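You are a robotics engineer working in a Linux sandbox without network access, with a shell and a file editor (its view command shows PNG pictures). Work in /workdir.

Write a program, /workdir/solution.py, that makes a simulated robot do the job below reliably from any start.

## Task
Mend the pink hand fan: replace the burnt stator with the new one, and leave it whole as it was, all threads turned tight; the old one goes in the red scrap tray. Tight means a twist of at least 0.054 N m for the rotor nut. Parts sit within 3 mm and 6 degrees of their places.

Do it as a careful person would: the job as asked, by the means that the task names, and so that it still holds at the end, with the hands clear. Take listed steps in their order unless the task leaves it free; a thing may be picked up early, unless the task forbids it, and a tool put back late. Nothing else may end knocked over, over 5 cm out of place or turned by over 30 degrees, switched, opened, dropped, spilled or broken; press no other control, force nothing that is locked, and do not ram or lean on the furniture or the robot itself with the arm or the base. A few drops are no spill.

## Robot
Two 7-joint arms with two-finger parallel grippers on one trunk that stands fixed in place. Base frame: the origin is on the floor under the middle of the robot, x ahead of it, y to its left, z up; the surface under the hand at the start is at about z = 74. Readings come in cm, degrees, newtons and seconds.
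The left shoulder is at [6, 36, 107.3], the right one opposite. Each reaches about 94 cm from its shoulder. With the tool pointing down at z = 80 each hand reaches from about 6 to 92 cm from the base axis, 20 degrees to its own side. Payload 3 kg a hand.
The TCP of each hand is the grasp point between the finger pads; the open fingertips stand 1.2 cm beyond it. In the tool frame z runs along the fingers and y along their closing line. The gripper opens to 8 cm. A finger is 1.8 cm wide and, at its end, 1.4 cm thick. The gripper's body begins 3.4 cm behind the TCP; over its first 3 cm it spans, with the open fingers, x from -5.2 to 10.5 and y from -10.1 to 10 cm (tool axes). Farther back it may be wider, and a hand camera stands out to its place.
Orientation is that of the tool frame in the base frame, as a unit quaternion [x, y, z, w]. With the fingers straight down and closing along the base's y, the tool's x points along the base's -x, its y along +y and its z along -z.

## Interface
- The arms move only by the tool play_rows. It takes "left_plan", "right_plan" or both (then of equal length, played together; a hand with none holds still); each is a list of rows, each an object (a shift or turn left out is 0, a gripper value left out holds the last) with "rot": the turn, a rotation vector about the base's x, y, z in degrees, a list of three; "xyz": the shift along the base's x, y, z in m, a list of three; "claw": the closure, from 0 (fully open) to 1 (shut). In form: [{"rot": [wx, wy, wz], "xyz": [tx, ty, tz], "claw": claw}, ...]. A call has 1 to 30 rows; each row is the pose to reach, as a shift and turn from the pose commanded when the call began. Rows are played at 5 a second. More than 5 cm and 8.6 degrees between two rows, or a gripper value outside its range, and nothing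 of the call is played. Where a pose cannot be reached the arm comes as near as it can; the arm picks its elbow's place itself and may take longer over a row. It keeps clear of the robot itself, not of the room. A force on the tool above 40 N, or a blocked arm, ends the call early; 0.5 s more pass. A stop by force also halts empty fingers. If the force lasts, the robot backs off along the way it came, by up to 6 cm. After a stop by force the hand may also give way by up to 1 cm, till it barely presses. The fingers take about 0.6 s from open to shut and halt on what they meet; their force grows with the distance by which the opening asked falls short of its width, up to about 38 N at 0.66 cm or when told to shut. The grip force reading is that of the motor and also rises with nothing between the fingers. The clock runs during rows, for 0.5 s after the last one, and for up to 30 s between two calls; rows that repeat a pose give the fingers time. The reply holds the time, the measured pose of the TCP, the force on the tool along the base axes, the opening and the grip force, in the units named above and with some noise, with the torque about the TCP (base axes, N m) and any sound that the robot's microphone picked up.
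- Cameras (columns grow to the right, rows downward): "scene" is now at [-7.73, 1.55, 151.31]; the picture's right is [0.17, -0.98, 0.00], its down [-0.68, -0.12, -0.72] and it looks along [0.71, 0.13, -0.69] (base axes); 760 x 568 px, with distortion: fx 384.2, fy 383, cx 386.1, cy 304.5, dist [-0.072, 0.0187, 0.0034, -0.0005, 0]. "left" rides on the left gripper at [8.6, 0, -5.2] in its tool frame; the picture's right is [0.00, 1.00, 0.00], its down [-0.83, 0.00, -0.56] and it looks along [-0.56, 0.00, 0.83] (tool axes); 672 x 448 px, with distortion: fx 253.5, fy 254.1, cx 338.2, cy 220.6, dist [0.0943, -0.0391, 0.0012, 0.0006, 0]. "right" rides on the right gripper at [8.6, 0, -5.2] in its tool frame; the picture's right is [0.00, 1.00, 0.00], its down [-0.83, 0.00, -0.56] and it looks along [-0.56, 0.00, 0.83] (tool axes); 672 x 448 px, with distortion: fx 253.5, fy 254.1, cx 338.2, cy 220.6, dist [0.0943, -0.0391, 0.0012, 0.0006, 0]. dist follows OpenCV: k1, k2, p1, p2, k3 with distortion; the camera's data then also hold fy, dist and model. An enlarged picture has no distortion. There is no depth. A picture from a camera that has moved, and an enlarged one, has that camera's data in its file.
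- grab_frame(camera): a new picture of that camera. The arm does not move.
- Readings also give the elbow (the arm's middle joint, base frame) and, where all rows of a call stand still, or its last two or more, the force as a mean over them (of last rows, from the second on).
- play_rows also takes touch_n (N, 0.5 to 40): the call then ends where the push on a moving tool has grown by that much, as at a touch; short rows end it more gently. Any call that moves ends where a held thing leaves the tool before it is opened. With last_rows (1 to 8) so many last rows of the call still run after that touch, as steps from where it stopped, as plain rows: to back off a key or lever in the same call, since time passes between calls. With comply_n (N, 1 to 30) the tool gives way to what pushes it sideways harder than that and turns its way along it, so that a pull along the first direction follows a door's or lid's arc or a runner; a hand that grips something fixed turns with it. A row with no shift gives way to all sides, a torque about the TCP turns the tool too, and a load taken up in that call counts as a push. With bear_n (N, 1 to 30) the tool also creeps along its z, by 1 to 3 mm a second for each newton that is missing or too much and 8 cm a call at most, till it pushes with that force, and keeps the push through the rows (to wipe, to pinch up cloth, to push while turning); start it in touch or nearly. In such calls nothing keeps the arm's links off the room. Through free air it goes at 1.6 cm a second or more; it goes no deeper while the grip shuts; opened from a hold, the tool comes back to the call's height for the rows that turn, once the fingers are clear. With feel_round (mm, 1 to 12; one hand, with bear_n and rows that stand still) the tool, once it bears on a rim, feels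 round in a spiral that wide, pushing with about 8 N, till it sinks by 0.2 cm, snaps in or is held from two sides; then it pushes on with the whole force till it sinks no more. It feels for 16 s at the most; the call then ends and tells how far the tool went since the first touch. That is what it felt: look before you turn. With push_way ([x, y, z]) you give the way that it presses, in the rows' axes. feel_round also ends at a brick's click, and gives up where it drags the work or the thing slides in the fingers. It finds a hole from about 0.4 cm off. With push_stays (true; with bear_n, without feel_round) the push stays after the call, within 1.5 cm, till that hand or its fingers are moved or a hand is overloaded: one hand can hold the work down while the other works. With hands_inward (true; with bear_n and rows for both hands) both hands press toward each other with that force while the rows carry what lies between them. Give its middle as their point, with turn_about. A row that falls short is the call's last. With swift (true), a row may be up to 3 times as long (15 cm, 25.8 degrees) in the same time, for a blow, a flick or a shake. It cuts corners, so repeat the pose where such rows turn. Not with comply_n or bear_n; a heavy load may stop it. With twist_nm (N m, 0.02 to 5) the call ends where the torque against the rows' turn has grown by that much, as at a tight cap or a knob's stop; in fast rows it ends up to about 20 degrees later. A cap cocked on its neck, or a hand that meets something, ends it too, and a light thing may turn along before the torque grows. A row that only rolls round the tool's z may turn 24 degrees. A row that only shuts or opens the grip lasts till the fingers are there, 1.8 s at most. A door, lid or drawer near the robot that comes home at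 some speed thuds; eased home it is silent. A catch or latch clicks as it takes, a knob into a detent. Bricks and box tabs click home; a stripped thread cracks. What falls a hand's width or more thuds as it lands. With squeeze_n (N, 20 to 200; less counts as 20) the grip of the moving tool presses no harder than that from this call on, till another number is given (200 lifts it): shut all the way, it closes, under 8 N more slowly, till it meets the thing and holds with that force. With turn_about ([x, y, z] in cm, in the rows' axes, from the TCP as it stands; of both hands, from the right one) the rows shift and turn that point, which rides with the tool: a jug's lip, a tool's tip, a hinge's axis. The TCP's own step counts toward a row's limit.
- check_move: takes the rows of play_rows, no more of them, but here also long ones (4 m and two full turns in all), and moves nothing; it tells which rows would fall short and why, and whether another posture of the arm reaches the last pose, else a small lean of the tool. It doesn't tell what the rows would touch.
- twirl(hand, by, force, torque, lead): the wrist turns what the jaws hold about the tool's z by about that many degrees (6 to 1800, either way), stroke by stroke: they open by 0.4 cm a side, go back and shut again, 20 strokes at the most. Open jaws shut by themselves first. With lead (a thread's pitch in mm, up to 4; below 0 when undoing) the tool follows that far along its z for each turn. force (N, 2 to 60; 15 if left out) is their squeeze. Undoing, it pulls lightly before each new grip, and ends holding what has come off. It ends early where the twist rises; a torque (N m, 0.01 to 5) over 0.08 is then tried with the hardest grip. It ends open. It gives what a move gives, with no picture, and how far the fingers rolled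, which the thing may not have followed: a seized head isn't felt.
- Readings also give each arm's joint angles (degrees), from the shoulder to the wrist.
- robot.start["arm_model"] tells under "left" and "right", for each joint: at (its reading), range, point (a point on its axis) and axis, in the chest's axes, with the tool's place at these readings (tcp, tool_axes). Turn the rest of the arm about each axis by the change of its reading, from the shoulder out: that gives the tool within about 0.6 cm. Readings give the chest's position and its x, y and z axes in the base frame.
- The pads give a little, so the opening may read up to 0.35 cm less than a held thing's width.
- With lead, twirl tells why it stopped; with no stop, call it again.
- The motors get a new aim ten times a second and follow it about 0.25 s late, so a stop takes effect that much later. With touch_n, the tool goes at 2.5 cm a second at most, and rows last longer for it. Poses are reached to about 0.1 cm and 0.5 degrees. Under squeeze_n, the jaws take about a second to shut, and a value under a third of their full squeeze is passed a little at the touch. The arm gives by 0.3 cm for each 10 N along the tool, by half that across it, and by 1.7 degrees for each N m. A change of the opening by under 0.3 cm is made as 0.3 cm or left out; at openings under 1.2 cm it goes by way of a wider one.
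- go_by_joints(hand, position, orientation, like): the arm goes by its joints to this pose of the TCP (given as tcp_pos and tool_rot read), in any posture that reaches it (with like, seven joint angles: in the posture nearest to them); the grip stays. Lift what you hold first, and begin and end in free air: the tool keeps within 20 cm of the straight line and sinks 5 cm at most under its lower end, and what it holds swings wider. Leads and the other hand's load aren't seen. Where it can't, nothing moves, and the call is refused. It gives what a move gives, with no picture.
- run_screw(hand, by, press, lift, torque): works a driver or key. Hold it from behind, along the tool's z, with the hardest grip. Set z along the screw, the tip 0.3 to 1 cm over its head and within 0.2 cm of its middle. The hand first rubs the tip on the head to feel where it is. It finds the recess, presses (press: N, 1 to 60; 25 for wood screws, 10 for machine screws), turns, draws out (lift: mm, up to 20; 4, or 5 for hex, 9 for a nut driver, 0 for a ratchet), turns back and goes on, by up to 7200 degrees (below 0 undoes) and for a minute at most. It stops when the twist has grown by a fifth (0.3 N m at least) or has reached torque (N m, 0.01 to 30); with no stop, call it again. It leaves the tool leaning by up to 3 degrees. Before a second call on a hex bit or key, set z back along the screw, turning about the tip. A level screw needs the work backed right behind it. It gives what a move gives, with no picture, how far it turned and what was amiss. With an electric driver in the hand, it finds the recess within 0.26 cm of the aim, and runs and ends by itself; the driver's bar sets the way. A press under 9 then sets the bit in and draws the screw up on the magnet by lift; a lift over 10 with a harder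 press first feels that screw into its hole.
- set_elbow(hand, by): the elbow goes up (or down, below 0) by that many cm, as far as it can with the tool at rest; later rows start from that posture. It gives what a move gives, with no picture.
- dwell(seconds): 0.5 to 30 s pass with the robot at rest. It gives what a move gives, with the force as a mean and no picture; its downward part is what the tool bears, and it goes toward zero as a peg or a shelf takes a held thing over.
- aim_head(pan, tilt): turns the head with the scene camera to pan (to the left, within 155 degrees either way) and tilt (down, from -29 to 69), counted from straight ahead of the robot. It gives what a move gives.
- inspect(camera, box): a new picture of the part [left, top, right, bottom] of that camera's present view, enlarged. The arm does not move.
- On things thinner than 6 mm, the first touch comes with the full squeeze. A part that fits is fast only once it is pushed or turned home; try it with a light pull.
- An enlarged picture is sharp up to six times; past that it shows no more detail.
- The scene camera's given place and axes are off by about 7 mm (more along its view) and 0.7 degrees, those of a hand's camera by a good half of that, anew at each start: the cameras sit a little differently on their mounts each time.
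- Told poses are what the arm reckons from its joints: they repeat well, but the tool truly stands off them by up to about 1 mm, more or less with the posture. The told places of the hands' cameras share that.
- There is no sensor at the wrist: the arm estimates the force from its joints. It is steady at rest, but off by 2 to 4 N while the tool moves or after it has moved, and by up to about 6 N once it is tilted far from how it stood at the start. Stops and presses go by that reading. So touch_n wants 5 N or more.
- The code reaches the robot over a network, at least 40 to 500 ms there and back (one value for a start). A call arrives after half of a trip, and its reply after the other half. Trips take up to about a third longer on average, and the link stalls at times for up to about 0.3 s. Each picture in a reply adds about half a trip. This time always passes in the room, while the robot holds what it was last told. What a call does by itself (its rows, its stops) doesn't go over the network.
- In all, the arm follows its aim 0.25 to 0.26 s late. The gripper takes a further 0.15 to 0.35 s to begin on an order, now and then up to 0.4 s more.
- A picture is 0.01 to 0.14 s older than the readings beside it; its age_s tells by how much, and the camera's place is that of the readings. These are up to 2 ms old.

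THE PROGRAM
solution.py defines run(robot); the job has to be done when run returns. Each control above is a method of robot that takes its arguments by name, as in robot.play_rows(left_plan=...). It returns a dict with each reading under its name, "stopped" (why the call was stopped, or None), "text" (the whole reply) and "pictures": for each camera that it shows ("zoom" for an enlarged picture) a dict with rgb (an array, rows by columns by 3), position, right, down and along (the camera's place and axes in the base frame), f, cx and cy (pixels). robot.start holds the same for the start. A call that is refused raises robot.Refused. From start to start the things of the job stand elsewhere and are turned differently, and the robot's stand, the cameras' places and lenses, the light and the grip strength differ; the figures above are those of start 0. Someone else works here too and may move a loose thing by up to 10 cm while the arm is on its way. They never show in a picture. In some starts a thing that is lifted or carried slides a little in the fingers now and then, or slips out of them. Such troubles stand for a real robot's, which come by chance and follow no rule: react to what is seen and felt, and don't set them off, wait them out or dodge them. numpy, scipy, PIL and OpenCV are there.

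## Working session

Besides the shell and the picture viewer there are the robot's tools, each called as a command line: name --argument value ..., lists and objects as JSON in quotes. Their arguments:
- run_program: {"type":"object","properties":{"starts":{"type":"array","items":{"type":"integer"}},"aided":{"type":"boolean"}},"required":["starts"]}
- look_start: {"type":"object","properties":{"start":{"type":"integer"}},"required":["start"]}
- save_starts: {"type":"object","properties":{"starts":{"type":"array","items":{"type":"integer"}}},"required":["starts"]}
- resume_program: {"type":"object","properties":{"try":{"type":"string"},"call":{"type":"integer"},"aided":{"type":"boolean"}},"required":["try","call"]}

Start 0 reads:
time: 0.0
left_tcp_pos: [45.62, 39.11, 102.93]
left_tool_rot: [0.002, 1.0, 0.001, 0.0]
left_ft_force: [0.0, 0.0, 0.0]
left_moment: [0.0, 0.0, 0.0]
left_gripper_width: 8.0
left_grip_force: 0.0
left_joint angles: [-5.3, -23.3, 0.8, 149.4, 0.2, 53.9, -4.9]
left_elbow: [1.08, 35.42, 139.59]
right_tcp_pos: [56.76, -10.41, 106.96]
right_tool_rot: [0.001, 1.0, 0.001, 0.001]
right_ft_force: [0.0, 0.0, 0.0]
right_moment: [0.0, 0.0, 0.0]
right_gripper_width: 8.0
right_grip_force: 0.2
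right_joint angles: [22.4, 3.6, 4.5, 114.3, -0.3, 62.0, 27.1]
right_elbow: [15.2, -31.51, 138.31]
chest position: [-0.02, 0.01, 107.3]
chest axes: [[1.0, -0.0002, 0.0], [0.0002, 1.0, 0.0], [0.0, 0.0, 1.0]]
head pan, tilt: [10.1, 43.8]
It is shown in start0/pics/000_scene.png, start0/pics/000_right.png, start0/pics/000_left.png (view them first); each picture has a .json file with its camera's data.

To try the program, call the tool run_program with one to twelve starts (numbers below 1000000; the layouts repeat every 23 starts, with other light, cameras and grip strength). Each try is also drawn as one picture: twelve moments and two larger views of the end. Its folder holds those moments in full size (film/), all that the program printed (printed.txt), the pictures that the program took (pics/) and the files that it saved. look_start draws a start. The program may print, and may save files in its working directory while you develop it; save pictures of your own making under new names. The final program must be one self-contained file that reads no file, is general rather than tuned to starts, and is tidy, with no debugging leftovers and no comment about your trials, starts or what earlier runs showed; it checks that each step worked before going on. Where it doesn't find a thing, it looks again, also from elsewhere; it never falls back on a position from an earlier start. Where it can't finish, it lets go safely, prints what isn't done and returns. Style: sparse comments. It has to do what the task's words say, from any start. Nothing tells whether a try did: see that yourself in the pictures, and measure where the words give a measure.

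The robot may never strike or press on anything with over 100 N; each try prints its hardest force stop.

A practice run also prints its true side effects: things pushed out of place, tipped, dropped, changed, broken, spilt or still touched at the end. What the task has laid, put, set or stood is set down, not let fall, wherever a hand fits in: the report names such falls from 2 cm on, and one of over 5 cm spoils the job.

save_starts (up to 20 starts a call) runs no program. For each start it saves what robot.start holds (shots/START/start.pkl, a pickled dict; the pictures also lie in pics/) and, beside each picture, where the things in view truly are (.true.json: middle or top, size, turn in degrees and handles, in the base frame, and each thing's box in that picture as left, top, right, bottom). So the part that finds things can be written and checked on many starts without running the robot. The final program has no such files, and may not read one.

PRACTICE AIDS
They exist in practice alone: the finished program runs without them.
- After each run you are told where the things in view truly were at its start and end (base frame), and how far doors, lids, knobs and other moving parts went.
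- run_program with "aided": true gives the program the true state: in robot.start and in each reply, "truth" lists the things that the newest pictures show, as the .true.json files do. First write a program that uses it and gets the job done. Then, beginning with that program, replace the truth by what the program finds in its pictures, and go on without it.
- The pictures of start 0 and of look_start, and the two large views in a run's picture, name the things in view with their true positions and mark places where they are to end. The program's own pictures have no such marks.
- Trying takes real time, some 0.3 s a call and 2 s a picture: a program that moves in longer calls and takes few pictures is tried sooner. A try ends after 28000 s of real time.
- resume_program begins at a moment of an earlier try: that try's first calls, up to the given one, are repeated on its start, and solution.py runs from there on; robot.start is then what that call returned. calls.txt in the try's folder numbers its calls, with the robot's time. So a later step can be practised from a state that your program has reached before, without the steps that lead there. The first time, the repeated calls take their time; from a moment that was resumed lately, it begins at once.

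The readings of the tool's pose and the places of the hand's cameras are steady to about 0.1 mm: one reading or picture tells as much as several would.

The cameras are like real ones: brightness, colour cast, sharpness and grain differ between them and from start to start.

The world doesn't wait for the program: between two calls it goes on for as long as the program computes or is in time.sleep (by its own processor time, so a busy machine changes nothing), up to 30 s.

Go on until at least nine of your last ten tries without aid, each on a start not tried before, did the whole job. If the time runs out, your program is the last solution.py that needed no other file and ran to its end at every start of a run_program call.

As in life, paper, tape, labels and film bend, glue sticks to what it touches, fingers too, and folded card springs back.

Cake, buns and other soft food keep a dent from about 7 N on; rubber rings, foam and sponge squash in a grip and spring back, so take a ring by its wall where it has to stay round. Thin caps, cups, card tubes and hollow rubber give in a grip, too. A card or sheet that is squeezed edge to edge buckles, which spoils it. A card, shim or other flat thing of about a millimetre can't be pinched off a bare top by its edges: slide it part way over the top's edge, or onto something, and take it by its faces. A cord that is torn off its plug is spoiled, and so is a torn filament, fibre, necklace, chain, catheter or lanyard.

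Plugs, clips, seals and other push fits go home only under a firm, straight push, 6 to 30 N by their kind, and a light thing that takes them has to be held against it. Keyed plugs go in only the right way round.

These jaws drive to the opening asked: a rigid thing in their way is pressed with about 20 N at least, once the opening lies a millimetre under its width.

```bash
cd /workdir && ls -laR . | head -50 && cat start0/pics/*.json && nproc && free -g && python3 -c "import numpy, scipy, cv2, PIL; print(numpy.__version__, scipy.__version__, cv2.__version__, PIL.__version__)"; python3 --version
```

```text
.:
total 16
drwxr-xr-x  4 agent agent 4096 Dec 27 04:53 .
drwxr-xr-x 22 root  root  4096 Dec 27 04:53 ..
drwxr-xr-x  2 agent agent 4096 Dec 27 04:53 pics
drwxr-xr-x  3 agent agent 4096 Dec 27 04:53 start0

./pics:
total 8
drwxr-xr-x 2 agent agent 4096 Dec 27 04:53 .
drwxr-xr-x 4 agent agent 4096 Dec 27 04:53 ..

./start0:
total 12
drwxr-xr-x 3 agent agent 4096 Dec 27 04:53 .
drwxr-xr-x 4 agent agent 4096 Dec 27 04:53 ..
drwxr-xr-x 2 agent agent 4096 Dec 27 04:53 pics

./start0/pics:
total 1252
drwxr-xr-x 2 agent agent   4096 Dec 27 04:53 .
drwxr-xr-x 3 agent agent   4096 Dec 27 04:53 ..
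-rw-r--r-- 1 agent agent    268 Jan  1  1970 000_left.json
-rw-r--r-- 1 agent agent 433257 Jan  1  1970 000_left.png
-rw-r--r-- 1 agent agent    272 Jan  1  1970 000_right.json
-rw-r--r-- 1 agent agent 322580 Jan  1  1970 000_right.png
-rw-r--r-- 1 agent agent    272 Jan  1  1970 000_scene.json
-rw-r--r-- 1 agent agent 503791 Jan  1  1970 000_scene.png
{"position": [36.96, 39.17, 108.08], "right": [0.0037, 1.0, 0.0024], "down": [0.8282, -0.0044, 0.5604], "along": [0.5604, 0.0, -0.8282], "f": 253.5, "cx": 338.2, "cy": 220.6, "fy": 254.1, "dist": [0.0943, -0.0391, 0.0012, 0.0006, 0], "model": "radial", "age_s": 0.031}{"position": [48.15, -10.46, 112.08], "right": [0.0015, 1.0, 0.0012], "down": [0.8271, -0.0019, 0.5619], "along": [0.5619, 0.0001, -0.8271], "f": 253.5, "cx": 338.2, "cy": 220.6, "fy": 254.1, "dist": [0.0943, -0.0391, 0.0012, 0.0006, 0], "model": "radial", "age_s": 0.044}{"position": [-7.73, 1.55, 151.31], "right": [0.1748, -0.9846, 0.0], "down": [-0.6817, -0.121, -0.7216], "along": [0.7104, 0.1261, -0.6924], "f": 384.2, "cx": 386.1, "cy": 304.5, "fy": 383.0, "dist": [-0.072, 0.0187, 0.0034, -0.0005, 0], "model": "radial", "age_s": 0.026}2
               total        used        free      shared  buff/cache   available
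Mem:               3           0           3           0           0           3
Swap:              0           0           0
2.3.5 1.16.1 4.12.0 12.3.0
Python 3.13.15
```

View /workdir/start0/pics/000_scene.png

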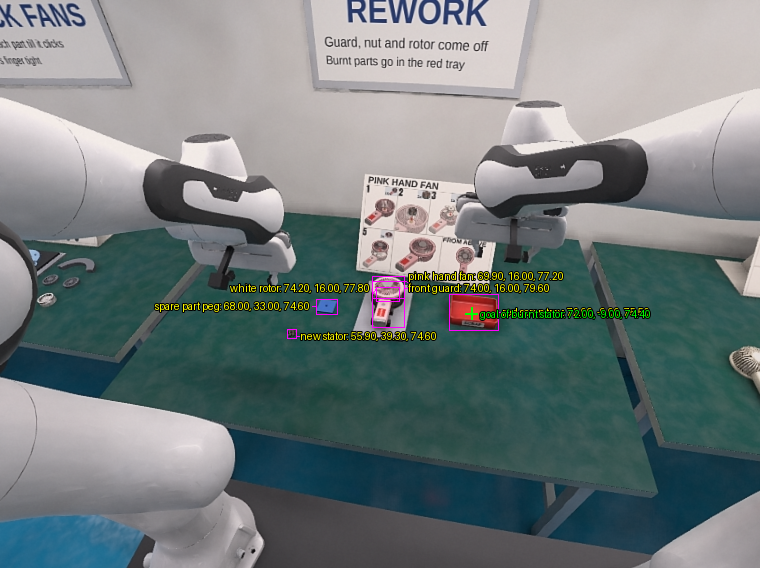

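View /workdir/start0/pics/000_right.png

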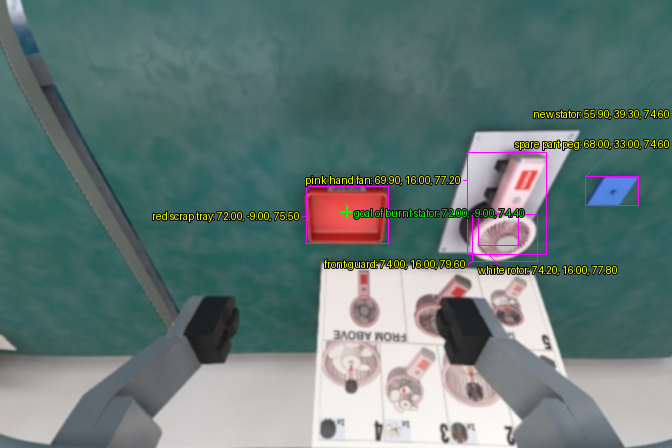

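View /workdir/start0/pics/000_left.png

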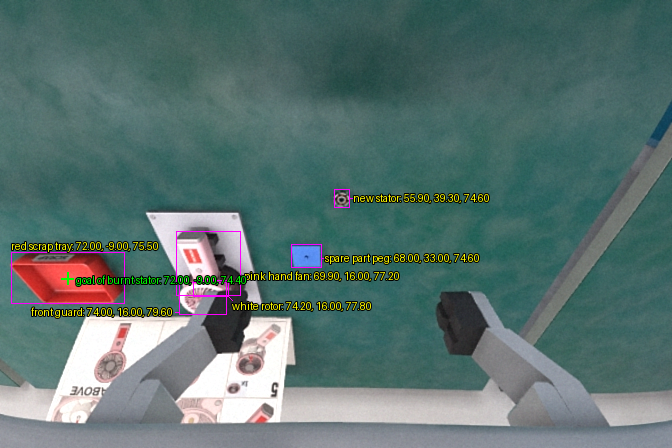

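save_starts --starts '[0,1,2,3,4,5,6,7,8,9,10,11]'

```text
shots/0: start.pkl, pics/000_scene.true.json, pics/000_right.true.json, pics/000_left.true.json
shots/1: start.pkl, pics/000_scene.true.json, pics/000_right.true.json, pics/000_left.true.json
shots/2: start.pkl, pics/000_scene.true.json, pics/000_right.true.json, pics/000_left.true.json
shots/3: start.pkl, pics/000_scene.true.json, pics/000_right.true.json, pics/000_left.true.json
shots/4: start.pkl, pics/000_scene.true.json, pics/000_right.true.json, pics/000_left.true.json
shots/5: start.pkl, pics/000_scene.true.json, pics/000_right.true.json, pics/000_left.true.json
shots/6: start.pkl, pics/000_scene.true.json, pics/000_right.true.json, pics/000_left.true.json
shots/7: start.pkl, pics/000_scene.true.json, pics/000_right.true.json, pics/000_left.true.json
shots/8: start.pkl, pics/000_scene.true.json, pics/000_right.true.json, pics/000_left.true.json
shots/9: start.pkl, pics/000_scene.true.json, pics/000_right.true.json, pics/000_left.true.json
shots/10: start.pkl, pics/000_scene.true.json, pics/000_right.true.json, pics/000_left.true.json
shots/11: start.pkl, pics/000_scene.true.json, pics/000_right.true.json, pics/000_left.true.json
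```

save_starts --starts '[12,13,14,15,16,17,18,19,20,21,22]'

```text
shots/12: start.pkl, pics/000_scene.true.json, pics/000_right.true.json, pics/000_left.true.json
shots/13: start.pkl, pics/000_scene.true.json, pics/000_right.true.json, pics/000_left.true.json
shots/14: start.pkl, pics/000_scene.true.json, pics/000_right.true.json, pics/000_left.true.json
shots/15: start.pkl, pics/000_scene.true.json, pics/000_right.true.json, pics/000_left.true.json
shots/16: start.pkl, pics/000_scene.true.json, pics/000_right.true.json, pics/000_left.true.json
shots/17: start.pkl, pics/000_scene.true.json, pics/000_right.true.json, pics/000_left.true.json
shots/18: start.pkl, pics/000_scene.true.json, pics/000_right.true.json, pics/000_left.true.json
shots/19: start.pkl, pics/000_scene.true.json, pics/000_right.true.json, pics/000_left.true.json
shots/20: start.pkl, pics/000_scene.true.json, pics/000_right.true.json, pics/000_left.true.json
shots/21: start.pkl, pics/000_scene.true.json, pics/000_right.true.json, pics/000_left.true.json
shots/22: start.pkl, pics/000_scene.true.json, pics/000_right.true.json, pics/000_left.true.json
```

```bash
cd /workdir && ls -R shots/0 && for f in shots/0/pics/*.true.json; do echo $f; cat $f; echo; done; python3 -c "
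import pickle
d=pickle.load(open('shots/0/start.pkl','rb'))
for k,v in d.items():
    if k=='pictures':
        for c,p in v.items():
            print(c,{a:(b.shape if hasattr(b,'shape') and a=='rgb' else b) for a,b in p.items()})
    else: print(k,':',v)
"
```

```text
shots/0:
pics
start.pkl

shots/0/pics:
000_left.json
000_left.png
000_left.true.json
000_right.json
000_right.png
000_right.true.json
000_scene.json
000_scene.png
000_scene.true.json
shots/0/pics/000_left.true.json
{"time_s": 0.0, "things": [{"name": "new stator", "centre": [55.9, 39.3, 74.6], "size": [2.4, 2.4, 1.1], "yaw": -10.0, "tilt": 0, "foot_top_z": [74.0, 75.1], "box": [334, 189, 349, 207]}, {"name": "white rotor", "centre": [74.2, 16.0, 77.8], "size": [7.1, 7.2, 2.0], "yaw": -90.0, "tilt": 0, "foot_top_z": [76.8, 78.8], "box": [193, 280, 228, 296]}, {"name": "front guard", "centre": [74.0, 16.0, 79.6], "size": [9.2, 9.2, 2.0], "yaw": -90.0, "tilt": 0, "foot_top_z": [78.6, 80.6], "box": [179, 282, 226, 314]}, {"name": "rework scrap", "top": [72.0, -9.0, 74.4], "size": [12.4, 9.4], "yaw": -90.0}, {"name": "red scrap tray", "centre": [72.0, -9.0, 75.5], "size": [13.0, 10.0, 3.0], "yaw": -90.0, "tilt": 0, "foot_top_z": [74.0, 77.0], "box": [11, 252, 124, 303]}, {"name": "spare part peg", "centre": [68.0, 33.0, 74.6], "size": [5.0, 5.0, 1.2], "yaw": -90.0, "tilt": 0, "foot_top_z": [74.0, 75.2], "box": [291, 244, 321, 267]}, {"name": "pink hand fan", "centre": [69.9, 16.0, 77.2], "size": [9.2, 17.5, 4.8], "yaw": -90.0, "tilt": 0, "foot_top_z": [74.8, 79.6], "box": [176, 231, 240, 295]}]}
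shots/0/pics/000_right.true.json
{"time_s": 0.0, "things": [{"name": "new stator", "centre": [55.9, 39.3, 74.6], "size": [2.4, 2.4, 1.1], "yaw": -10.0, "tilt": 0, "foot_top_z": [74.0, 75.1], "box": [689, 104, 713, 126]}, {"name": "white rotor", "centre": [74.2, 16.0, 77.8], "size": [7.1, 7.2, 2.0], "yaw": -90.0, "tilt": 0, "foot_top_z": [76.8, 78.8], "box": [478, 213, 518, 245]}, {"name": "front guard", "centre": [74.0, 16.0, 79.6], "size": [9.2, 9.2, 2.0], "yaw": -90.0, "tilt": 0, "foot_top_z": [78.6, 80.6], "box": [472, 214, 537, 261]}, {"name": "rework scrap", "top": [72.0, -9.0, 74.4], "size": [12.4, 9.4], "yaw": -90.0}, {"name": "red scrap tray", "centre": [72.0, -9.0, 75.5], "size": [13.0, 10.0, 3.0], "yaw": -90.0, "tilt": 0, "foot_top_z": [74.0, 77.0], "box": [306, 186, 388, 243]}, {"name": "spare part peg", "centre": [68.0, 33.0, 74.6], "size": [5.0, 5.0, 1.2], "yaw": -90.0, "tilt": 0, "foot_top_z": [74.0, 75.2], "box": [585, 176, 638, 205]}, {"name": "pink hand fan", "centre": [69.9, 16.0, 77.2], "size": [9.2, 17.5, 4.8], "yaw": -90.0, "tilt": 0, "foot_top_z": [74.8, 79.6], "box": [467, 152, 546, 254]}]}
shots/0/pics/000_scene.true.json
{"time_s": 0.0, "things": [{"name": "new stator", "centre": [55.9, 39.3, 74.6], "size": [2.4, 2.4, 1.1], "yaw": -10.0, "tilt": 0, "foot_top_z": [74.0, 75.1], "box": [287, 329, 296, 338]}, {"name": "white rotor", "centre": [74.2, 16.0, 77.8], "size": [7.1, 7.2, 2.0], "yaw": -90.0, "tilt": 0, "foot_top_z": [76.8, 78.8], "box": [376, 287, 399, 301]}, {"name": "front guard", "centre": [74.0, 16.0, 79.6], "size": [9.2, 9.2, 2.0], "yaw": -90.0, "tilt": 0, "foot_top_z": [78.6, 80.6], "box": [372, 276, 404, 298]}, {"name": "rework scrap", "top": [72.0, -9.0, 74.4], "size": [12.4, 9.4], "yaw": -90.0}, {"name": "red scrap tray", "centre":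 [72.0, -9.0, 75.5], "size": [13.0, 10.0, 3.0], "yaw": -90.0, "tilt": 0, "foot_top_z": [74.0, 77.0], "box": [449, 294, 498, 330]}, {"name": "spare part peg", "centre": [68.0, 33.0, 74.6], "size": [5.0, 5.0, 1.2], "yaw": -90.0, "tilt": 0, "foot_top_z": [74.0, 75.2], "box": [316, 299, 337, 314]}, {"name": "pink hand fan", "centre": [69.9, 16.0, 77.2], "size": [9.2, 17.5, 4.8], "yaw": -90.0, "tilt": 0, "foot_top_z": [74.8, 79.6], "box": [372, 281, 404, 327]}]}
stopped : None
text : time: 0.0
left_tcp_pos: [45.62, 39.11, 102.93]
left_tool_rot: [0.002, 1.0, 0.001, 0.0]
left_ft_force: [0.0, 0.0, 0.0]
left_moment: [0.0, 0.0, 0.0]
left_gripper_width: 8.0
left_grip_force: 0.0
left_joint angles: [-5.3, -23.3, 0.8, 149.4, 0.2, 53.9, -4.9]
left_elbow: [1.08, 35.42, 139.59]
right_tcp_pos: [56.76, -10.41, 106.96]
right_tool_rot: [0.001, 1.0, 0.001, 0.001]
right_ft_force: [0.0, 0.0, 0.0]
right_moment: [0.0, 0.0, 0.0]
right_gripper_width: 8.0
right_grip_force: 0.2
right_joint angles: [22.4, 3.6, 4.5, 114.3, -0.3, 62.0, 27.1]
right_elbow: [15.2, -31.51, 138.31]
chest position: [-0.02, 0.01, 107.3]
chest axes: [[1.0, -0.0002, 0.0], [0.0002, 1.0, 0.0], [0.0, 0.0, 1.0]]
head pan, tilt: [10.1, 43.8]
time : 0.0
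left_tcp_pos : [45.62, 39.11, 102.93]
left_tool_rot : [0.002, 1.0, 0.001, 0.0]
left_ft_force : [0.0, 0.0, 0.0]
left_moment : [0.0, 0.0, 0.0]
left_gripper_width : 8.0
left_grip_force : 0.0
left_joint angles : [-5.3, -23.3, 0.8, 149.4, 0.2, 53.9, -4.9]
left_elbow : [1.08, 35.42, 139.59]
right_tcp_pos : [56.76, -10.41, 106.96]
right_tool_rot : [0.001, 1.0, 0.001, 0.001]
right_ft_force : [0.0, 0.0, 0.0]
right_moment : [0.0, 0.0, 0.0]
right_gripper_width : 8.0
right_grip_force : 0.2
right_joint angles : [22.4, 3.6, 4.5, 114.3, -0.3, 62.0, 27.1]
right_elbow : [15.2, -31.51, 138.31]
chest position : [-0.02, 0.01, 107.3]
chest axes : [[1.0, -0.0002, 0.0], [0.0002, 1.0, 0.0], [0.0, 0.0, 1.0]]
head pan, tilt : [10.1, 43.8]
scene {'position': array([ -7.73,   1.55, 151.31]), 'right': array([ 0.1748, -0.9846,  0.    ]), 'down': array([-0.6817, -0.121 , -0.7216]), 'along': array([ 0.7104,  0.1261, -0.6924]), 'f': 384.2, 'cx': 386.1, 'cy': 304.5, 'fy': 383.0, 'dist': array([-0.072 ,  0.0187,  0.0034, -0.0005,  0.    ]), 'model': 'radial', 'age_s': 0.026, 'rgb': (568, 760, 3)}
right {'position': array([ 48.15, -10.46, 112.08]), 'right': array([0.0015, 1.    , 0.0012]), 'down': array([ 0.8271, -0.0019,  0.5619]), 'along': array([ 5.619e-01,  1.000e-04, -8.271e-01]), 'f': 253.5, 'cx': 338.2, 'cy': 220.6, 'fy': 254.1, 'dist': array([ 0.0943, -0.0391,  0.0012,  0.0006,  0.    ]), 'model': 'radial', 'age_s': 0.044, 'rgb': (448, 672, 3)}
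left {'position': array([ 36.96,  39.17, 108.08]), 'right': array([0.0037, 1.    , 0.0024]), 'down': array([ 0.8282, -0.0044,  0.5604]), 'along': array([ 0.5604,  0.    , -0.8282]), 'f': 253.5, 'cx': 338.2, 'cy': 220.6, 'fy': 254.1, 'dist': array([ 0.0943, -0.0391,  0.0012,  0.0006,  0.    ]), 'model': 'radial', 'age_s': 0.031, 'rgb': (448, 672, 3)}
arm_model : {'left': {'at': [-5.28, -23.32, 0.79, 149.42, 0.21, 53.91, -4.9], 'range': [[-164.0, 164.0], [-99.0, 99.0], [-164.0, 164.0], [6.0, 174.0], [-164.0, 164.0], [-33.0, 179.0], [-209.0, 119.0]], 'point': [[6.0, 36.0, 0.0], [6.0, 36.0, 0.0], [-6.46, 34.85, 29.02], [1.1, 35.43, 32.28], [36.86, 38.37, 16.32], [36.86, 38.37, 16.32], [45.63, 39.11, 5.62]], 'axis': [[0.0, 0.0, -1.0], [-0.092, 0.9958, 0.0], [0.3942, 0.0364, -0.9183], [-0.0794, 0.9968, 0.0054], [-0.8051, -0.0674, 0.5892], [-0.0816, 0.9967, 0.0025], [0.0005, -0.0024, 1.0]], 'slides': [False, False, False, False, False, False, False], 'tcp': [45.62, 39.14, -4.38], 'tool_axes': [[-1.0, 0.0038, 0.0005], [0.0038, 1.0, 0.0024], [-0.0005, 0.0024, -1.0]]}, 'right': {'at': [22.37, 3.59, 4.48, 114.33, -0.3, 62.0, 27.07], 'range': [[-164.0, 164.0], [-99.0, 99.0], [-164.0, 164.0], [6.0, 174.0], [-164.0, 164.0], [-33.0, 179.0], [-209.0, 119.0]], 'point': [[6.0, -36.0, 0.0], [6.0, -36.0, 0.0], [7.83, -35.25, 31.54], [15.18, -31.53, 31.02], [48.88, -14.42, 20.34], [48.88, -14.42, 20.34], [56.73, -10.42, 9.65]], 'axis': [[0.0, 0.0, 1.0], [-0.3805, 0.9248, 0.0], [0.0579, 0.0238, 0.998], [-0.4514, 0.8923, 0.0049], [0.7875, 0.401, -0.4681], [-0.4536, 0.8912, 0.0003], [0.0012, 0.001, -1.0]], 'slides': [False, False, False, False, False, False, False], 'tcp': [56.74, -10.41, -0.35], 'tool_axes': [[-1.0, 0.0016, -0.0012], [0.0016, 1.0, 0.001], [0.0012, 0.001, -1.0]]}}
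```

```bash
cd /workdir && python3 -c "
import json,pickle
for s in range(23):
    seen={}
    for c in ['scene','left','right']:
        for t in json.load(open(f'shots/{s}/pics/000_{c}.true.json'))['things']:
            seen[t['name']]=t
    d=pickle.load(open(f'shots/{s}/start.pkl','rb'))
    print('---',s,d['left_tcp_pos'],d['right_tcp_pos'],d['chest position'],d['chest axes'][0],d['head pan, tilt'], d['pictures']['scene']['f'], d['pictures']['left']['f'])
    for n,t in seen.items():
        if n!='rework scrap': print('   ',n,t.get('centre',t.get('top')),t['size'],t['yaw'],t.get('tilt'),t.get('foot_top_z'))
"

```

```text
--- 0 [45.62, 39.11, 102.93] [56.76, -10.41, 106.96] [-0.02, 0.01, 107.3] [1.0, -0.0002, 0.0] [10.1, 43.8] 384.2 253.5
    new stator [55.9, 39.3, 74.6] [2.4, 2.4, 1.1] -10.0 0 [74.0, 75.1]
    white rotor [74.2, 16.0, 77.8] [7.1, 7.2, 2.0] -90.0 0 [76.8, 78.8]
    front guard [74.0, 16.0, 79.6] [9.2, 9.2, 2.0] -90.0 0 [78.6, 80.6]
    red scrap tray [72.0, -9.0, 75.5] [13.0, 10.0, 3.0] -90.0 0 [74.0, 77.0]
    spare part peg [68.0, 33.0, 74.6] [5.0, 5.0, 1.2] -90.0 0 [74.0, 75.2]
    pink hand fan [69.9, 16.0, 77.2] [9.2, 17.5, 4.8] -90.0 0 [74.8, 79.6]
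--- 1 [56.45, 25.68, 110.87] [55.83, -20.98, 104.85] [0.01, -0.0, 107.3] [1.0, -0.0002, 0.0] [-1.5, 48.2] 363.1 253.5
    new stator [51.5, 24.4, 74.6] [2.4, 2.4, 1.1] -130.0 0 [74.0, 75.1]
    white rotor [69.2, 6.0, 77.8] [7.1, 7.2, 2.0] -90.0 0 [76.8, 78.8]
    front guard [69.0, 6.0, 79.6] [9.2, 9.2, 2.0] -90.0 0 [78.6, 80.6]
    red scrap tray [67.0, -19.0, 75.5] [13.0, 10.0, 3.0] -90.0 0 [74.0, 77.0]
    spare part peg [63.0, 23.0, 74.6] [5.0, 5.0, 1.2] -90.0 0 [74.0, 75.2]
    pink hand fan [64.8, 6.0, 77.2] [9.2, 17.5, 4.8] -90.0 0 [74.8, 79.6]
--- 2 [60.76, 32.61, 100.88] [67.83, -12.12, 110.7] [0.01, 0.02, 107.3] [1.0, -0.0002, 0.0] [6.7, 43.5] 375.3 253.5
    new stator [89.5, 10.0, 74.6] [2.4, 2.4, 1.1] -126.0 0 [74.0, 75.1]
    white rotor [79.2, 16.0, 77.8] [7.1, 7.2, 2.0] -90.0 0 [76.8, 78.8]
    front guard [79.0, 16.0, 79.6] [9.2, 9.2, 2.0] -90.0 0 [78.6, 80.6]
    spare part peg [73.0, 33.0, 74.6] [5.0, 5.0, 1.2] -90.0 0 [74.0, 75.2]
    pink hand fan [74.9, 16.0, 77.2] [9.2, 17.5, 4.8] -90.0 0 [74.8, 79.6]
    red scrap tray [77.0, -9.0, 75.5] [13.0, 10.0, 3.0] -90.0 0 [74.0, 77.0]
--- 3 [60.53, 14.52, 108.03] [52.16, -20.97, 104.27] [0.01, -0.0, 107.31] [1.0, -0.0002, 0.0] [-11.6, 41.4] 343.3 253.5
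    new stator [81.6, 7.2, 74.6] [2.4, 2.4, 1.1] -165.0 0 [74.0, 75.1]
    white rotor [79.2, -4.0, 77.8] [7.1, 7.2, 2.0] -90.0 0 [76.8, 78.8]
    front guard [79.0, -4.0, 79.6] [9.2, 9.2, 2.0] -90.0 0 [78.6, 80.6]
    spare part peg [73.0, 13.0, 74.6] [5.0, 5.0, 1.2] -90.0 0 [74.0, 75.2]
    pink hand fan [74.8, -4.0, 77.2] [9.2, 17.5, 4.8] -90.0 0 [74.8, 79.6]
    red scrap tray [77.0, -29.0, 75.5] [13.0, 10.0, 3.0] -90.0 0 [74.0, 77.0]
--- 4 [51.44, 27.23, 103.42] [54.07, -26.99, 104.63] [-0.01, -0.02, 107.3] [1.0, -0.0002, 0.0] [-6.0, 47.4] 458.3 253.5
    new stator [71.0, -6.4, 74.6] [2.4, 2.4, 1.1] 40.0 0 [74.0, 75.1]
    white rotor [69.2, 6.0, 77.8] [7.1, 7.2, 2.0] -90.0 0 [76.8, 78.8]
    front guard [69.0, 6.0, 79.6] [9.2, 9.2, 2.0] -90.0 0 [78.6, 80.6]
    spare part peg [63.0, 23.0, 74.6] [5.0, 5.0, 1.2] -90.0 0 [74.0, 75.2]
    red scrap tray [67.0, -19.0, 75.5] [13.0, 10.0, 3.0] -90.0 0 [74.0, 77.0]
    pink hand fan [64.8, 6.0, 77.2] [9.2, 17.5, 4.8] -90.0 0 [74.8, 79.6]
--- 5 [55.25, 34.36, 108.56] [57.73, -23.8, 106.52] [-0.0, 0.0, 107.3] [1.0, -0.0002, 0.0] [4.0, 57.2] 404.5 253.5
    new stator [46.8, 23.4, 74.6] [2.4, 2.4, 1.1] 37.0 0 [74.0, 75.1]
    white rotor [69.2, 6.0, 77.8] [7.1, 7.2, 2.0] -90.0 0 [76.8, 78.8]
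    front guard [69.0, 6.0, 79.6] [9.2, 9.2, 2.0] -90.0 0 [78.6, 80.6]
    red scrap tray [67.0, -19.0, 75.5] [13.0, 10.0, 3.0] -90.0 0 [74.0, 77.0]
    spare part peg [63.0, 23.0, 74.6] [5.0, 5.0, 1.2] -90.0 0 [74.0, 75.2]
    pink hand fan [64.8, 6.0, 77.2] [9.2, 17.5, 4.8] -90.0 0 [74.8, 79.6]
--- 6 [58.17, 30.81, 107.73] [65.09, -24.16, 110.12] [-0.01, -0.01, 107.31] [1.0, -0.0002, 0.0] [-0.7, 42.9] 386.7 253.5
    new stator [70.2, -1.9, 74.6] [2.4, 2.4, 1.1] 76.0 0 [74.0, 75.1]
    white rotor [74.2, 11.0, 77.8] [7.1, 7.2, 2.0] -90.0 0 [76.8, 78.8]
    front guard [74.0, 11.0, 79.6] [9.2, 9.2, 2.0] -90.0 0 [78.6, 80.6]
    spare part peg [68.0, 28.0, 74.6] [5.0, 5.0, 1.2] -90.0 0 [74.0, 75.2]
    red scrap tray [72.0, -14.0, 75.5] [13.0, 10.0, 3.0] -90.0 0 [74.0, 77.0]
    pink hand fan [69.9, 11.0, 77.2] [9.2, 17.5, 4.8] -90.0 0 [74.8, 79.6]
--- 7 [46.6, 31.99, 109.97] [61.86, -14.01, 103.21] [-0.0, 0.0, 107.31] [1.0, 0.0, 0.0] [-3.0, 42.0] 405.8 253.5
    new stator [80.9, 23.0, 74.6] [2.4, 2.4, 1.1] -135.0 0 [74.0, 75.1]
    white rotor [79.2, 11.0, 77.8] [7.1, 7.2, 2.0] -90.0 0 [76.8, 78.8]
    front guard [79.0, 11.0, 79.6] [9.2, 9.2, 2.0] -90.0 0 [78.6, 80.6]
    red scrap tray [77.0, -14.0, 75.5] [13.0, 10.0, 3.0] -90.0 0 [74.0, 77.0]
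    pink hand fan [74.8, 11.0, 77.2] [9.2, 17.5, 4.8] -90.0 0 [74.8, 79.6]
    spare part peg [73.0, 28.0, 74.6] [5.0, 5.0, 1.2] -90.0 0 [74.0, 75.2]
--- 8 [50.63, 25.72, 107.25] [51.15, -17.83, 101.12] [-0.01, -0.01, 107.31] [1.0, 0.0, 0.0] [-3.8, 47.5] 364.7 253.5
    new stator [53.2, 16.2, 74.6] [2.4, 2.4, 1.1] -8.0 0 [74.0, 75.1]
    white rotor [64.2, 6.0, 77.8] [7.1, 7.2, 2.0] -90.0 0 [76.8, 78.8]
    front guard [64.0, 6.0, 79.6] [9.2, 9.2, 2.0] -90.0 0 [78.6, 80.6]
    red scrap tray [62.0, -19.0, 75.5] [13.0, 10.0, 3.0] -90.0 0 [74.0, 77.0]
    spare part peg [58.0, 23.0, 74.6] [5.0, 5.0, 1.2] -90.0 0 [74.0, 75.2]
    pink hand fan [59.8, 6.0, 77.2] [9.2, 17.5, 4.8] -90.0 0 [74.8, 79.6]
--- 9 [43.34, 35.01, 101.71] [65.83, -15.25, 103.52] [-0.0, -0.0, 107.3] [1.0, -0.0002, 0.0] [7.4, 42.9] 380.7 253.5
    new stator [78.4, 33.8, 74.6] [2.4, 2.4, 1.1] -160.0 0 [74.0, 75.1]
    white rotor [74.2, 16.0, 77.8] [7.1, 7.2, 2.0] -90.0 0 [76.8, 78.8]
    front guard [74.0, 16.0, 79.6] [9.2, 9.2, 2.0] -90.0 0 [78.6, 80.6]
    red scrap tray [72.0, -9.0, 75.5] [13.0, 10.0, 3.0] -90.0 0 [74.0, 77.0]
    spare part peg [68.0, 33.0, 74.6] [5.0, 5.0, 1.2] -90.0 0 [74.0, 75.2]
    pink hand fan [69.9, 16.0, 77.2] [9.2, 17.5, 4.8] -90.0 0 [74.8, 79.6]
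--- 10 [56.05, 40.17, 102.05] [62.49, -19.46, 102.91] [-0.01, -0.01, 107.31] [1.0, 0.0, 0.0] [-14.1, 38.0] 333.2 253.5
    new stator [83.9, 28.4, 74.6] [2.4, 2.4, 1.1] -64.0 0 [74.0, 75.1]
    white rotor [79.2, 16.0, 77.8] [7.1, 7.2, 2.0] -90.0 0 [76.8, 78.8]
    front guard [79.0, 16.0, 79.6] [9.2, 9.2, 2.0] -90.0 0 [78.6, 80.6]
    spare part peg [73.0, 33.0, 74.6] [5.0, 5.0, 1.2] -90.0 0 [74.0, 75.2]
    red scrap tray [77.0, -9.0, 75.5] [13.0, 10.0, 3.0] -90.0 0 [74.0, 77.0]
    pink hand fan [74.8, 16.0, 77.2] [9.2, 17.5, 4.8] -90.0 0 [74.8, 79.6]
--- 11 [61.36, 26.41, 107.05] [60.03, -24.99, 110.03] [0.01, 0.01, 107.29] [1.0, -0.0002, 0.0] [0.8, 45.1] 354.7 253.5
    new stator [70.6, 25.5, 74.6] [2.4, 2.4, 1.1] -59.0 0 [74.0, 75.1]
    white rotor [69.2, 1.0, 77.8] [7.1, 7.2, 2.0] -90.0 0 [76.8, 78.8]
    front guard [69.0, 1.0, 79.6] [9.2, 9.2, 2.0] -90.0 0 [78.6, 80.6]
    spare part peg [63.0, 18.0, 74.6] [5.0, 5.0, 1.2] -90.0 0 [74.0, 75.2]
    red scrap tray [67.0, -24.0, 75.5] [13.0, 10.0, 3.0] -90.0 0 [74.0, 77.0]
    pink hand fan [64.8, 1.0, 77.2] [9.2, 17.5, 4.8] -90.0 0 [74.8, 79.6]
    leaflet [91.6, -10.6, 87.3] [42.0, 19.3, 26.5] -82.0 0 [74.0, 100.5]
--- 12 [48.25, 32.58, 109.9] [59.37, -18.35, 103.36] [0.01, 0.0, 107.3] [1.0, 0.0, 0.0] [0.8, 35.3] 424.7 253.5
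    new stator [82.4, 27.4, 74.6] [2.4, 2.4, 1.1] 87.0 0 [74.0, 75.1]
    white rotor [79.2, 16.0, 77.8] [7.1, 7.2, 2.0] -90.0 0 [76.8, 78.8]
    front guard [79.0, 16.0, 79.6] [9.2, 9.2, 2.0] -90.0 0 [78.6, 80.6]
    red scrap tray [77.0, -9.0, 75.5] [13.0, 10.0, 3.0] -90.0 0 [74.0, 77.0]
    spare part peg [73.0, 33.0, 74.6] [5.0, 5.0, 1.2] -90.0 0 [74.0, 75.2]
    pink hand fan [74.8, 16.0, 77.2] [9.2, 17.5, 4.8] -90.0 0 [74.8, 79.6]
--- 13 [46.16, 32.13, 100.86] [64.1, -17.04, 107.7] [0.0, -0.01, 107.27] [1.0, -0.0002, 0.0] [3.2, 46.1] 441.7 253.5
    new stator [73.1, 13.3, 74.6] [2.4, 2.4, 1.1] -169.0 0 [74.0, 75.1]
    white rotor [64.2, 16.0, 77.8] [7.1, 7.2, 2.0] -90.0 0 [76.8, 78.8]
    front guard [64.0, 16.0, 79.6] [9.2, 9.2, 2.0] -90.0 0 [78.6, 80.6]
    spare part peg [58.0, 33.0, 74.6] [5.0, 5.0, 1.2] -90.0 0 [74.0, 75.2]
    pink hand fan [59.9, 16.0, 77.2] [9.2, 17.5, 4.8] -90.0 0 [74.8, 79.6]
    red scrap tray [62.0, -9.0, 75.5] [13.0, 10.0, 3.0] -90.0 0 [74.0, 77.0]
--- 14 [66.07, 12.87, 102.64] [45.92, -28.8, 103.64] [0.0, 0.0, 107.29] [1.0, -0.0002, 0.0] [-13.3, 50.5] 424.3 253.5
    new stator [42.6, -0.5, 74.6] [2.4, 2.4, 1.1] 147.0 0 [74.0, 75.1]
    white rotor [64.2, -4.0, 77.8] [7.1, 7.2, 2.0] -90.0 0 [76.8, 78.8]
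    front guard [64.0, -4.0, 79.6] [9.2, 9.2, 2.0] -90.0 0 [78.6, 80.6]
    spare part peg [58.0, 13.0, 74.6] [5.0, 5.0, 1.2] -90.0 0 [74.0, 75.2]
    leaflet [86.3, 3.2, 87.3] [42.0, 19.3, 26.5] -102.0 0 [74.0, 100.5]
    pink hand fan [59.8, -4.0, 77.2] [9.2, 17.5, 4.8] -90.0 0 [74.8, 79.6]
    red scrap tray [62.0, -29.0, 75.5] [13.0, 10.0, 3.0] -90.0 0 [74.0, 77.0]
--- 15 [45.51, 27.11, 101.18] [48.03, -6.78, 104.6] [0.02, 0.0, 107.28] [1.0, -0.0002, 0.0] [9.0, 45.5] 423.3 253.5
    new stator [78.2, 30.0, 74.6] [2.4, 2.4, 1.1] 135.0 0 [74.0, 75.1]
    white rotor [69.2, 16.0, 77.8] [7.1, 7.2, 2.0] -90.0 0 [76.8, 78.8]
    front guard [69.0, 16.0, 79.6] [9.2, 9.2, 2.0] -90.0 0 [78.6, 80.6]
    pink hand fan [64.9, 16.0, 77.2] [9.2, 17.5, 4.8] -90.0 0 [74.8, 79.6]
    spare part peg [63.0, 33.0, 74.6] [5.0, 5.0, 1.2] -90.0 0 [74.0, 75.2]
    red scrap tray [67.0, -9.0, 75.5] [13.0, 10.0, 3.0] -90.0 0 [74.0, 77.0]
--- 16 [58.51, 19.53, 105.46] [54.24, -15.97, 102.11] [-0.0, -0.01, 107.31] [1.0, -0.0002, 0.0] [-2.2, 45.4] 436.0 253.5
    new stator [63.9, 25.8, 74.6] [2.4, 2.4, 1.1] -20.0 0 [74.0, 75.1]
    white rotor [69.2, 1.0, 77.8] [7.1, 7.2, 2.0] -90.0 0 [76.8, 78.8]
    front guard [69.0, 1.0, 79.6] [9.2, 9.2, 2.0] -90.0 0 [78.6, 80.6]
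    red scrap tray [67.0, -24.0, 75.5] [13.0, 10.0, 3.0] -90.0 0 [74.0, 77.0]
    spare part peg [63.0, 18.0, 74.6] [5.0, 5.0, 1.2] -90.0 0 [74.0, 75.2]
    pink hand fan [64.8, 1.0, 77.2] [9.2, 17.5, 4.8] -90.0 0 [74.8, 79.6]
    leaflet [94.1, -7.0, 87.3] [42.0, 19.3, 26.5] -98.0 0 [74.0, 100.5]
--- 17 [59.8, 28.41, 108.43] [51.84, -26.52, 101.3] [-0.01, 0.0, 107.31] [1.0, 0.0, 0.0] [-2.7, 32.5] 427.8 253.5
    new stator [68.4, 23.0, 74.6] [2.4, 2.4, 1.1] -20.0 0 [74.0, 75.1]
    white rotor [74.2, -4.0, 77.8] [7.1, 7.2, 2.0] -90.0 0 [76.8, 78.8]
    front guard [74.0, -4.0, 79.6] [9.2, 9.2, 2.0] -90.0 0 [78.6, 80.6]
    red scrap tray [72.0, -29.0, 75.5] [13.0, 10.0, 3.0] -90.0 0 [74.0, 77.0]
    pink hand fan [69.8, -4.0, 77.2] [9.2, 17.5, 4.8] -90.0 0 [74.8, 79.6]
    spare part peg [68.0, 13.0, 74.6] [5.0, 5.0, 1.2] -90.0 0 [74.0, 75.2]
--- 18 [44.83, 27.93, 101.8] [54.68, -21.86, 99.98] [0.0, 0.0, 107.3] [1.0, -0.0002, 0.0] [2.2, 44.9] 384.4 253.5
    new stator [53.4, 16.6, 74.6] [2.4, 2.4, 1.1] 30.0 0 [74.0, 75.1]
    white rotor [79.2, 11.0, 77.8] [7.1, 7.2, 2.0] -90.0 0 [76.8, 78.8]
    front guard [79.0, 11.0, 79.6] [9.2, 9.2, 2.0] -90.0 0 [78.6, 80.6]
    red scrap tray [77.0, -14.0, 75.5] [13.0, 10.0, 3.0] -90.0 0 [74.0, 77.0]
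    spare part peg [73.0, 28.0, 74.6] [5.0, 5.0, 1.2] -90.0 0 [74.0, 75.2]
    pink hand fan [74.9, 11.0, 77.2] [9.2, 17.5, 4.8] -90.0 0 [74.8, 79.6]
--- 19 [57.7, 25.35, 109.54] [55.36, -15.91, 103.04] [0.0, -0.0, 107.29] [1.0, -0.0002, 0.0] [-1.1, 44.3] 359.4 253.5
    new stator [60.3, 21.0, 74.6] [2.4, 2.4, 1.1] -3.0 0 [74.0, 75.1]
    white rotor [74.2, 6.0, 77.8] [7.1, 7.2, 2.0] -90.0 0 [76.8, 78.8]
    front guard [74.0, 6.0, 79.6] [9.2, 9.2, 2.0] -90.0 0 [78.6, 80.6]
    red scrap tray [72.0, -19.0, 75.5] [13.0, 10.0, 3.0] -90.0 0 [74.0, 77.0]
    pink hand fan [69.8, 6.0, 77.2] [9.2, 17.5, 4.8] -90.0 0 [74.8, 79.6]
    spare part peg [68.0, 23.0, 74.6] [5.0, 5.0, 1.2] -90.0 0 [74.0, 75.2]
--- 20 [57.14, 28.6, 106.51] [50.22, -27.96, 106.75] [0.01, 0.01, 107.31] [1.0, -0.0002, 0.0] [-3.1, 47.0] 440.0 253.5
    new stator [62.7, 13.8, 74.6] [2.4, 2.4, 1.1] -85.0 0 [74.0, 75.1]
    white rotor [74.2, 1.0, 77.8] [7.1, 7.2, 2.0] -90.0 0 [76.8, 78.8]
    front guard [74.0, 1.0, 79.6] [9.2, 9.2, 2.0] -90.0 0 [78.6, 80.6]
    spare part peg [68.0, 18.0, 74.6] [5.0, 5.0, 1.2] -90.0 0 [74.0, 75.2]
    red scrap tray [72.0, -24.0, 75.5] [13.0, 10.0, 3.0] -90.0 0 [74.0, 77.0]
    pink hand fan [69.8, 1.0, 77.2] [9.2, 17.5, 4.8] -90.0 0 [74.8, 79.6]
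--- 21 [60.63, 20.82, 107.96] [63.21, -22.82, 105.45] [-0.01, 0.0, 107.3] [1.0, -0.0002, 0.0] [-0.4, 44.1] 386.9 253.5
    new stator [70.0, -3.4, 74.6] [2.4, 2.4, 1.1] 62.0 0 [74.0, 75.1]
    white rotor [74.2, 6.0, 77.8] [7.1, 7.2, 2.0] -90.0 0 [76.8, 78.8]
    front guard [74.0, 6.0, 79.6] [9.2, 9.2, 2.0] -90.0 0 [78.6, 80.6]
    red scrap tray [72.0, -19.0, 75.5] [13.0, 10.0, 3.0] -90.0 0 [74.0, 77.0]
    spare part peg [68.0, 23.0, 74.6] [5.0, 5.0, 1.2] -90.0 0 [74.0, 75.2]
    pink hand fan [69.8, 6.0, 77.2] [9.2, 17.5, 4.8] -90.0 0 [74.8, 79.6]
--- 22 [55.6, 21.82, 101.35] [59.53, -26.65, 104.85] [-0.0, -0.0, 107.3] [1.0, -0.0002, 0.0] [-1.2, 47.3] 430.8 253.5
    new stator [48.0, 5.5, 74.6] [2.4, 2.4, 1.1] 176.0 0 [74.0, 75.1]
    white rotor [69.2, 6.0, 77.8] [7.1, 7.2, 2.0] -90.0 0 [76.8, 78.8]
    front guard [69.0, 6.0, 79.6] [9.2, 9.2, 2.0] -90.0 0 [78.6, 80.6]
    spare part peg [63.0, 23.0, 74.6] [5.0, 5.0, 1.2] -90.0 0 [74.0, 75.2]
    pink hand fan [64.8, 6.0, 77.2] [9.2, 17.5, 4.8] -90.0 0 [74.8, 79.6]
    red scrap tray [67.0, -19.0, 75.5] [13.0, 10.0, 3.0] -90.0 0 [74.0, 77.0]
```

```bash
cd /workdir && mkdir -p view && python3 -c "
import cv2,numpy as np
ims=[cv2.resize(cv2.imread(f'shots/{s}/pics/000_scene.png'),(570,426),interpolation=cv2.INTER_AREA) for s in range(23)]
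ims.append(ims[0]*0)
for k in range(2):
    cv2.imwrite(f'view/scenes{k}.png',np.vstack([np.hstack(ims[k*12+r*3:k*12+r*3+3]) for r in range(4)]))
"
cat > solution.py <<'EOF'
import numpy as np, cv2
def run(robot):
    r=robot.inspect(camera='scene',box=[350,165,500,280])
    r=robot.inspect(camera='scene',box=[340,260,440,340])
    r=robot.inspect(camera='scene',box=[0,0,200,150])
    r=robot.aim_head(pan=10,tilt=15)
    r=robot.grab_frame(camera='scene')
    r=robot.aim_head(pan=45,tilt=25)
    r=robot.grab_frame(camera='scene')
    r=robot.aim_head(pan=-35,tilt=25)
    r=robot.grab_frame(camera='scene')
    print(r.keys())
    print(r['text'])
    print(dir(robot))
EOF
```

```text
(no output)
```

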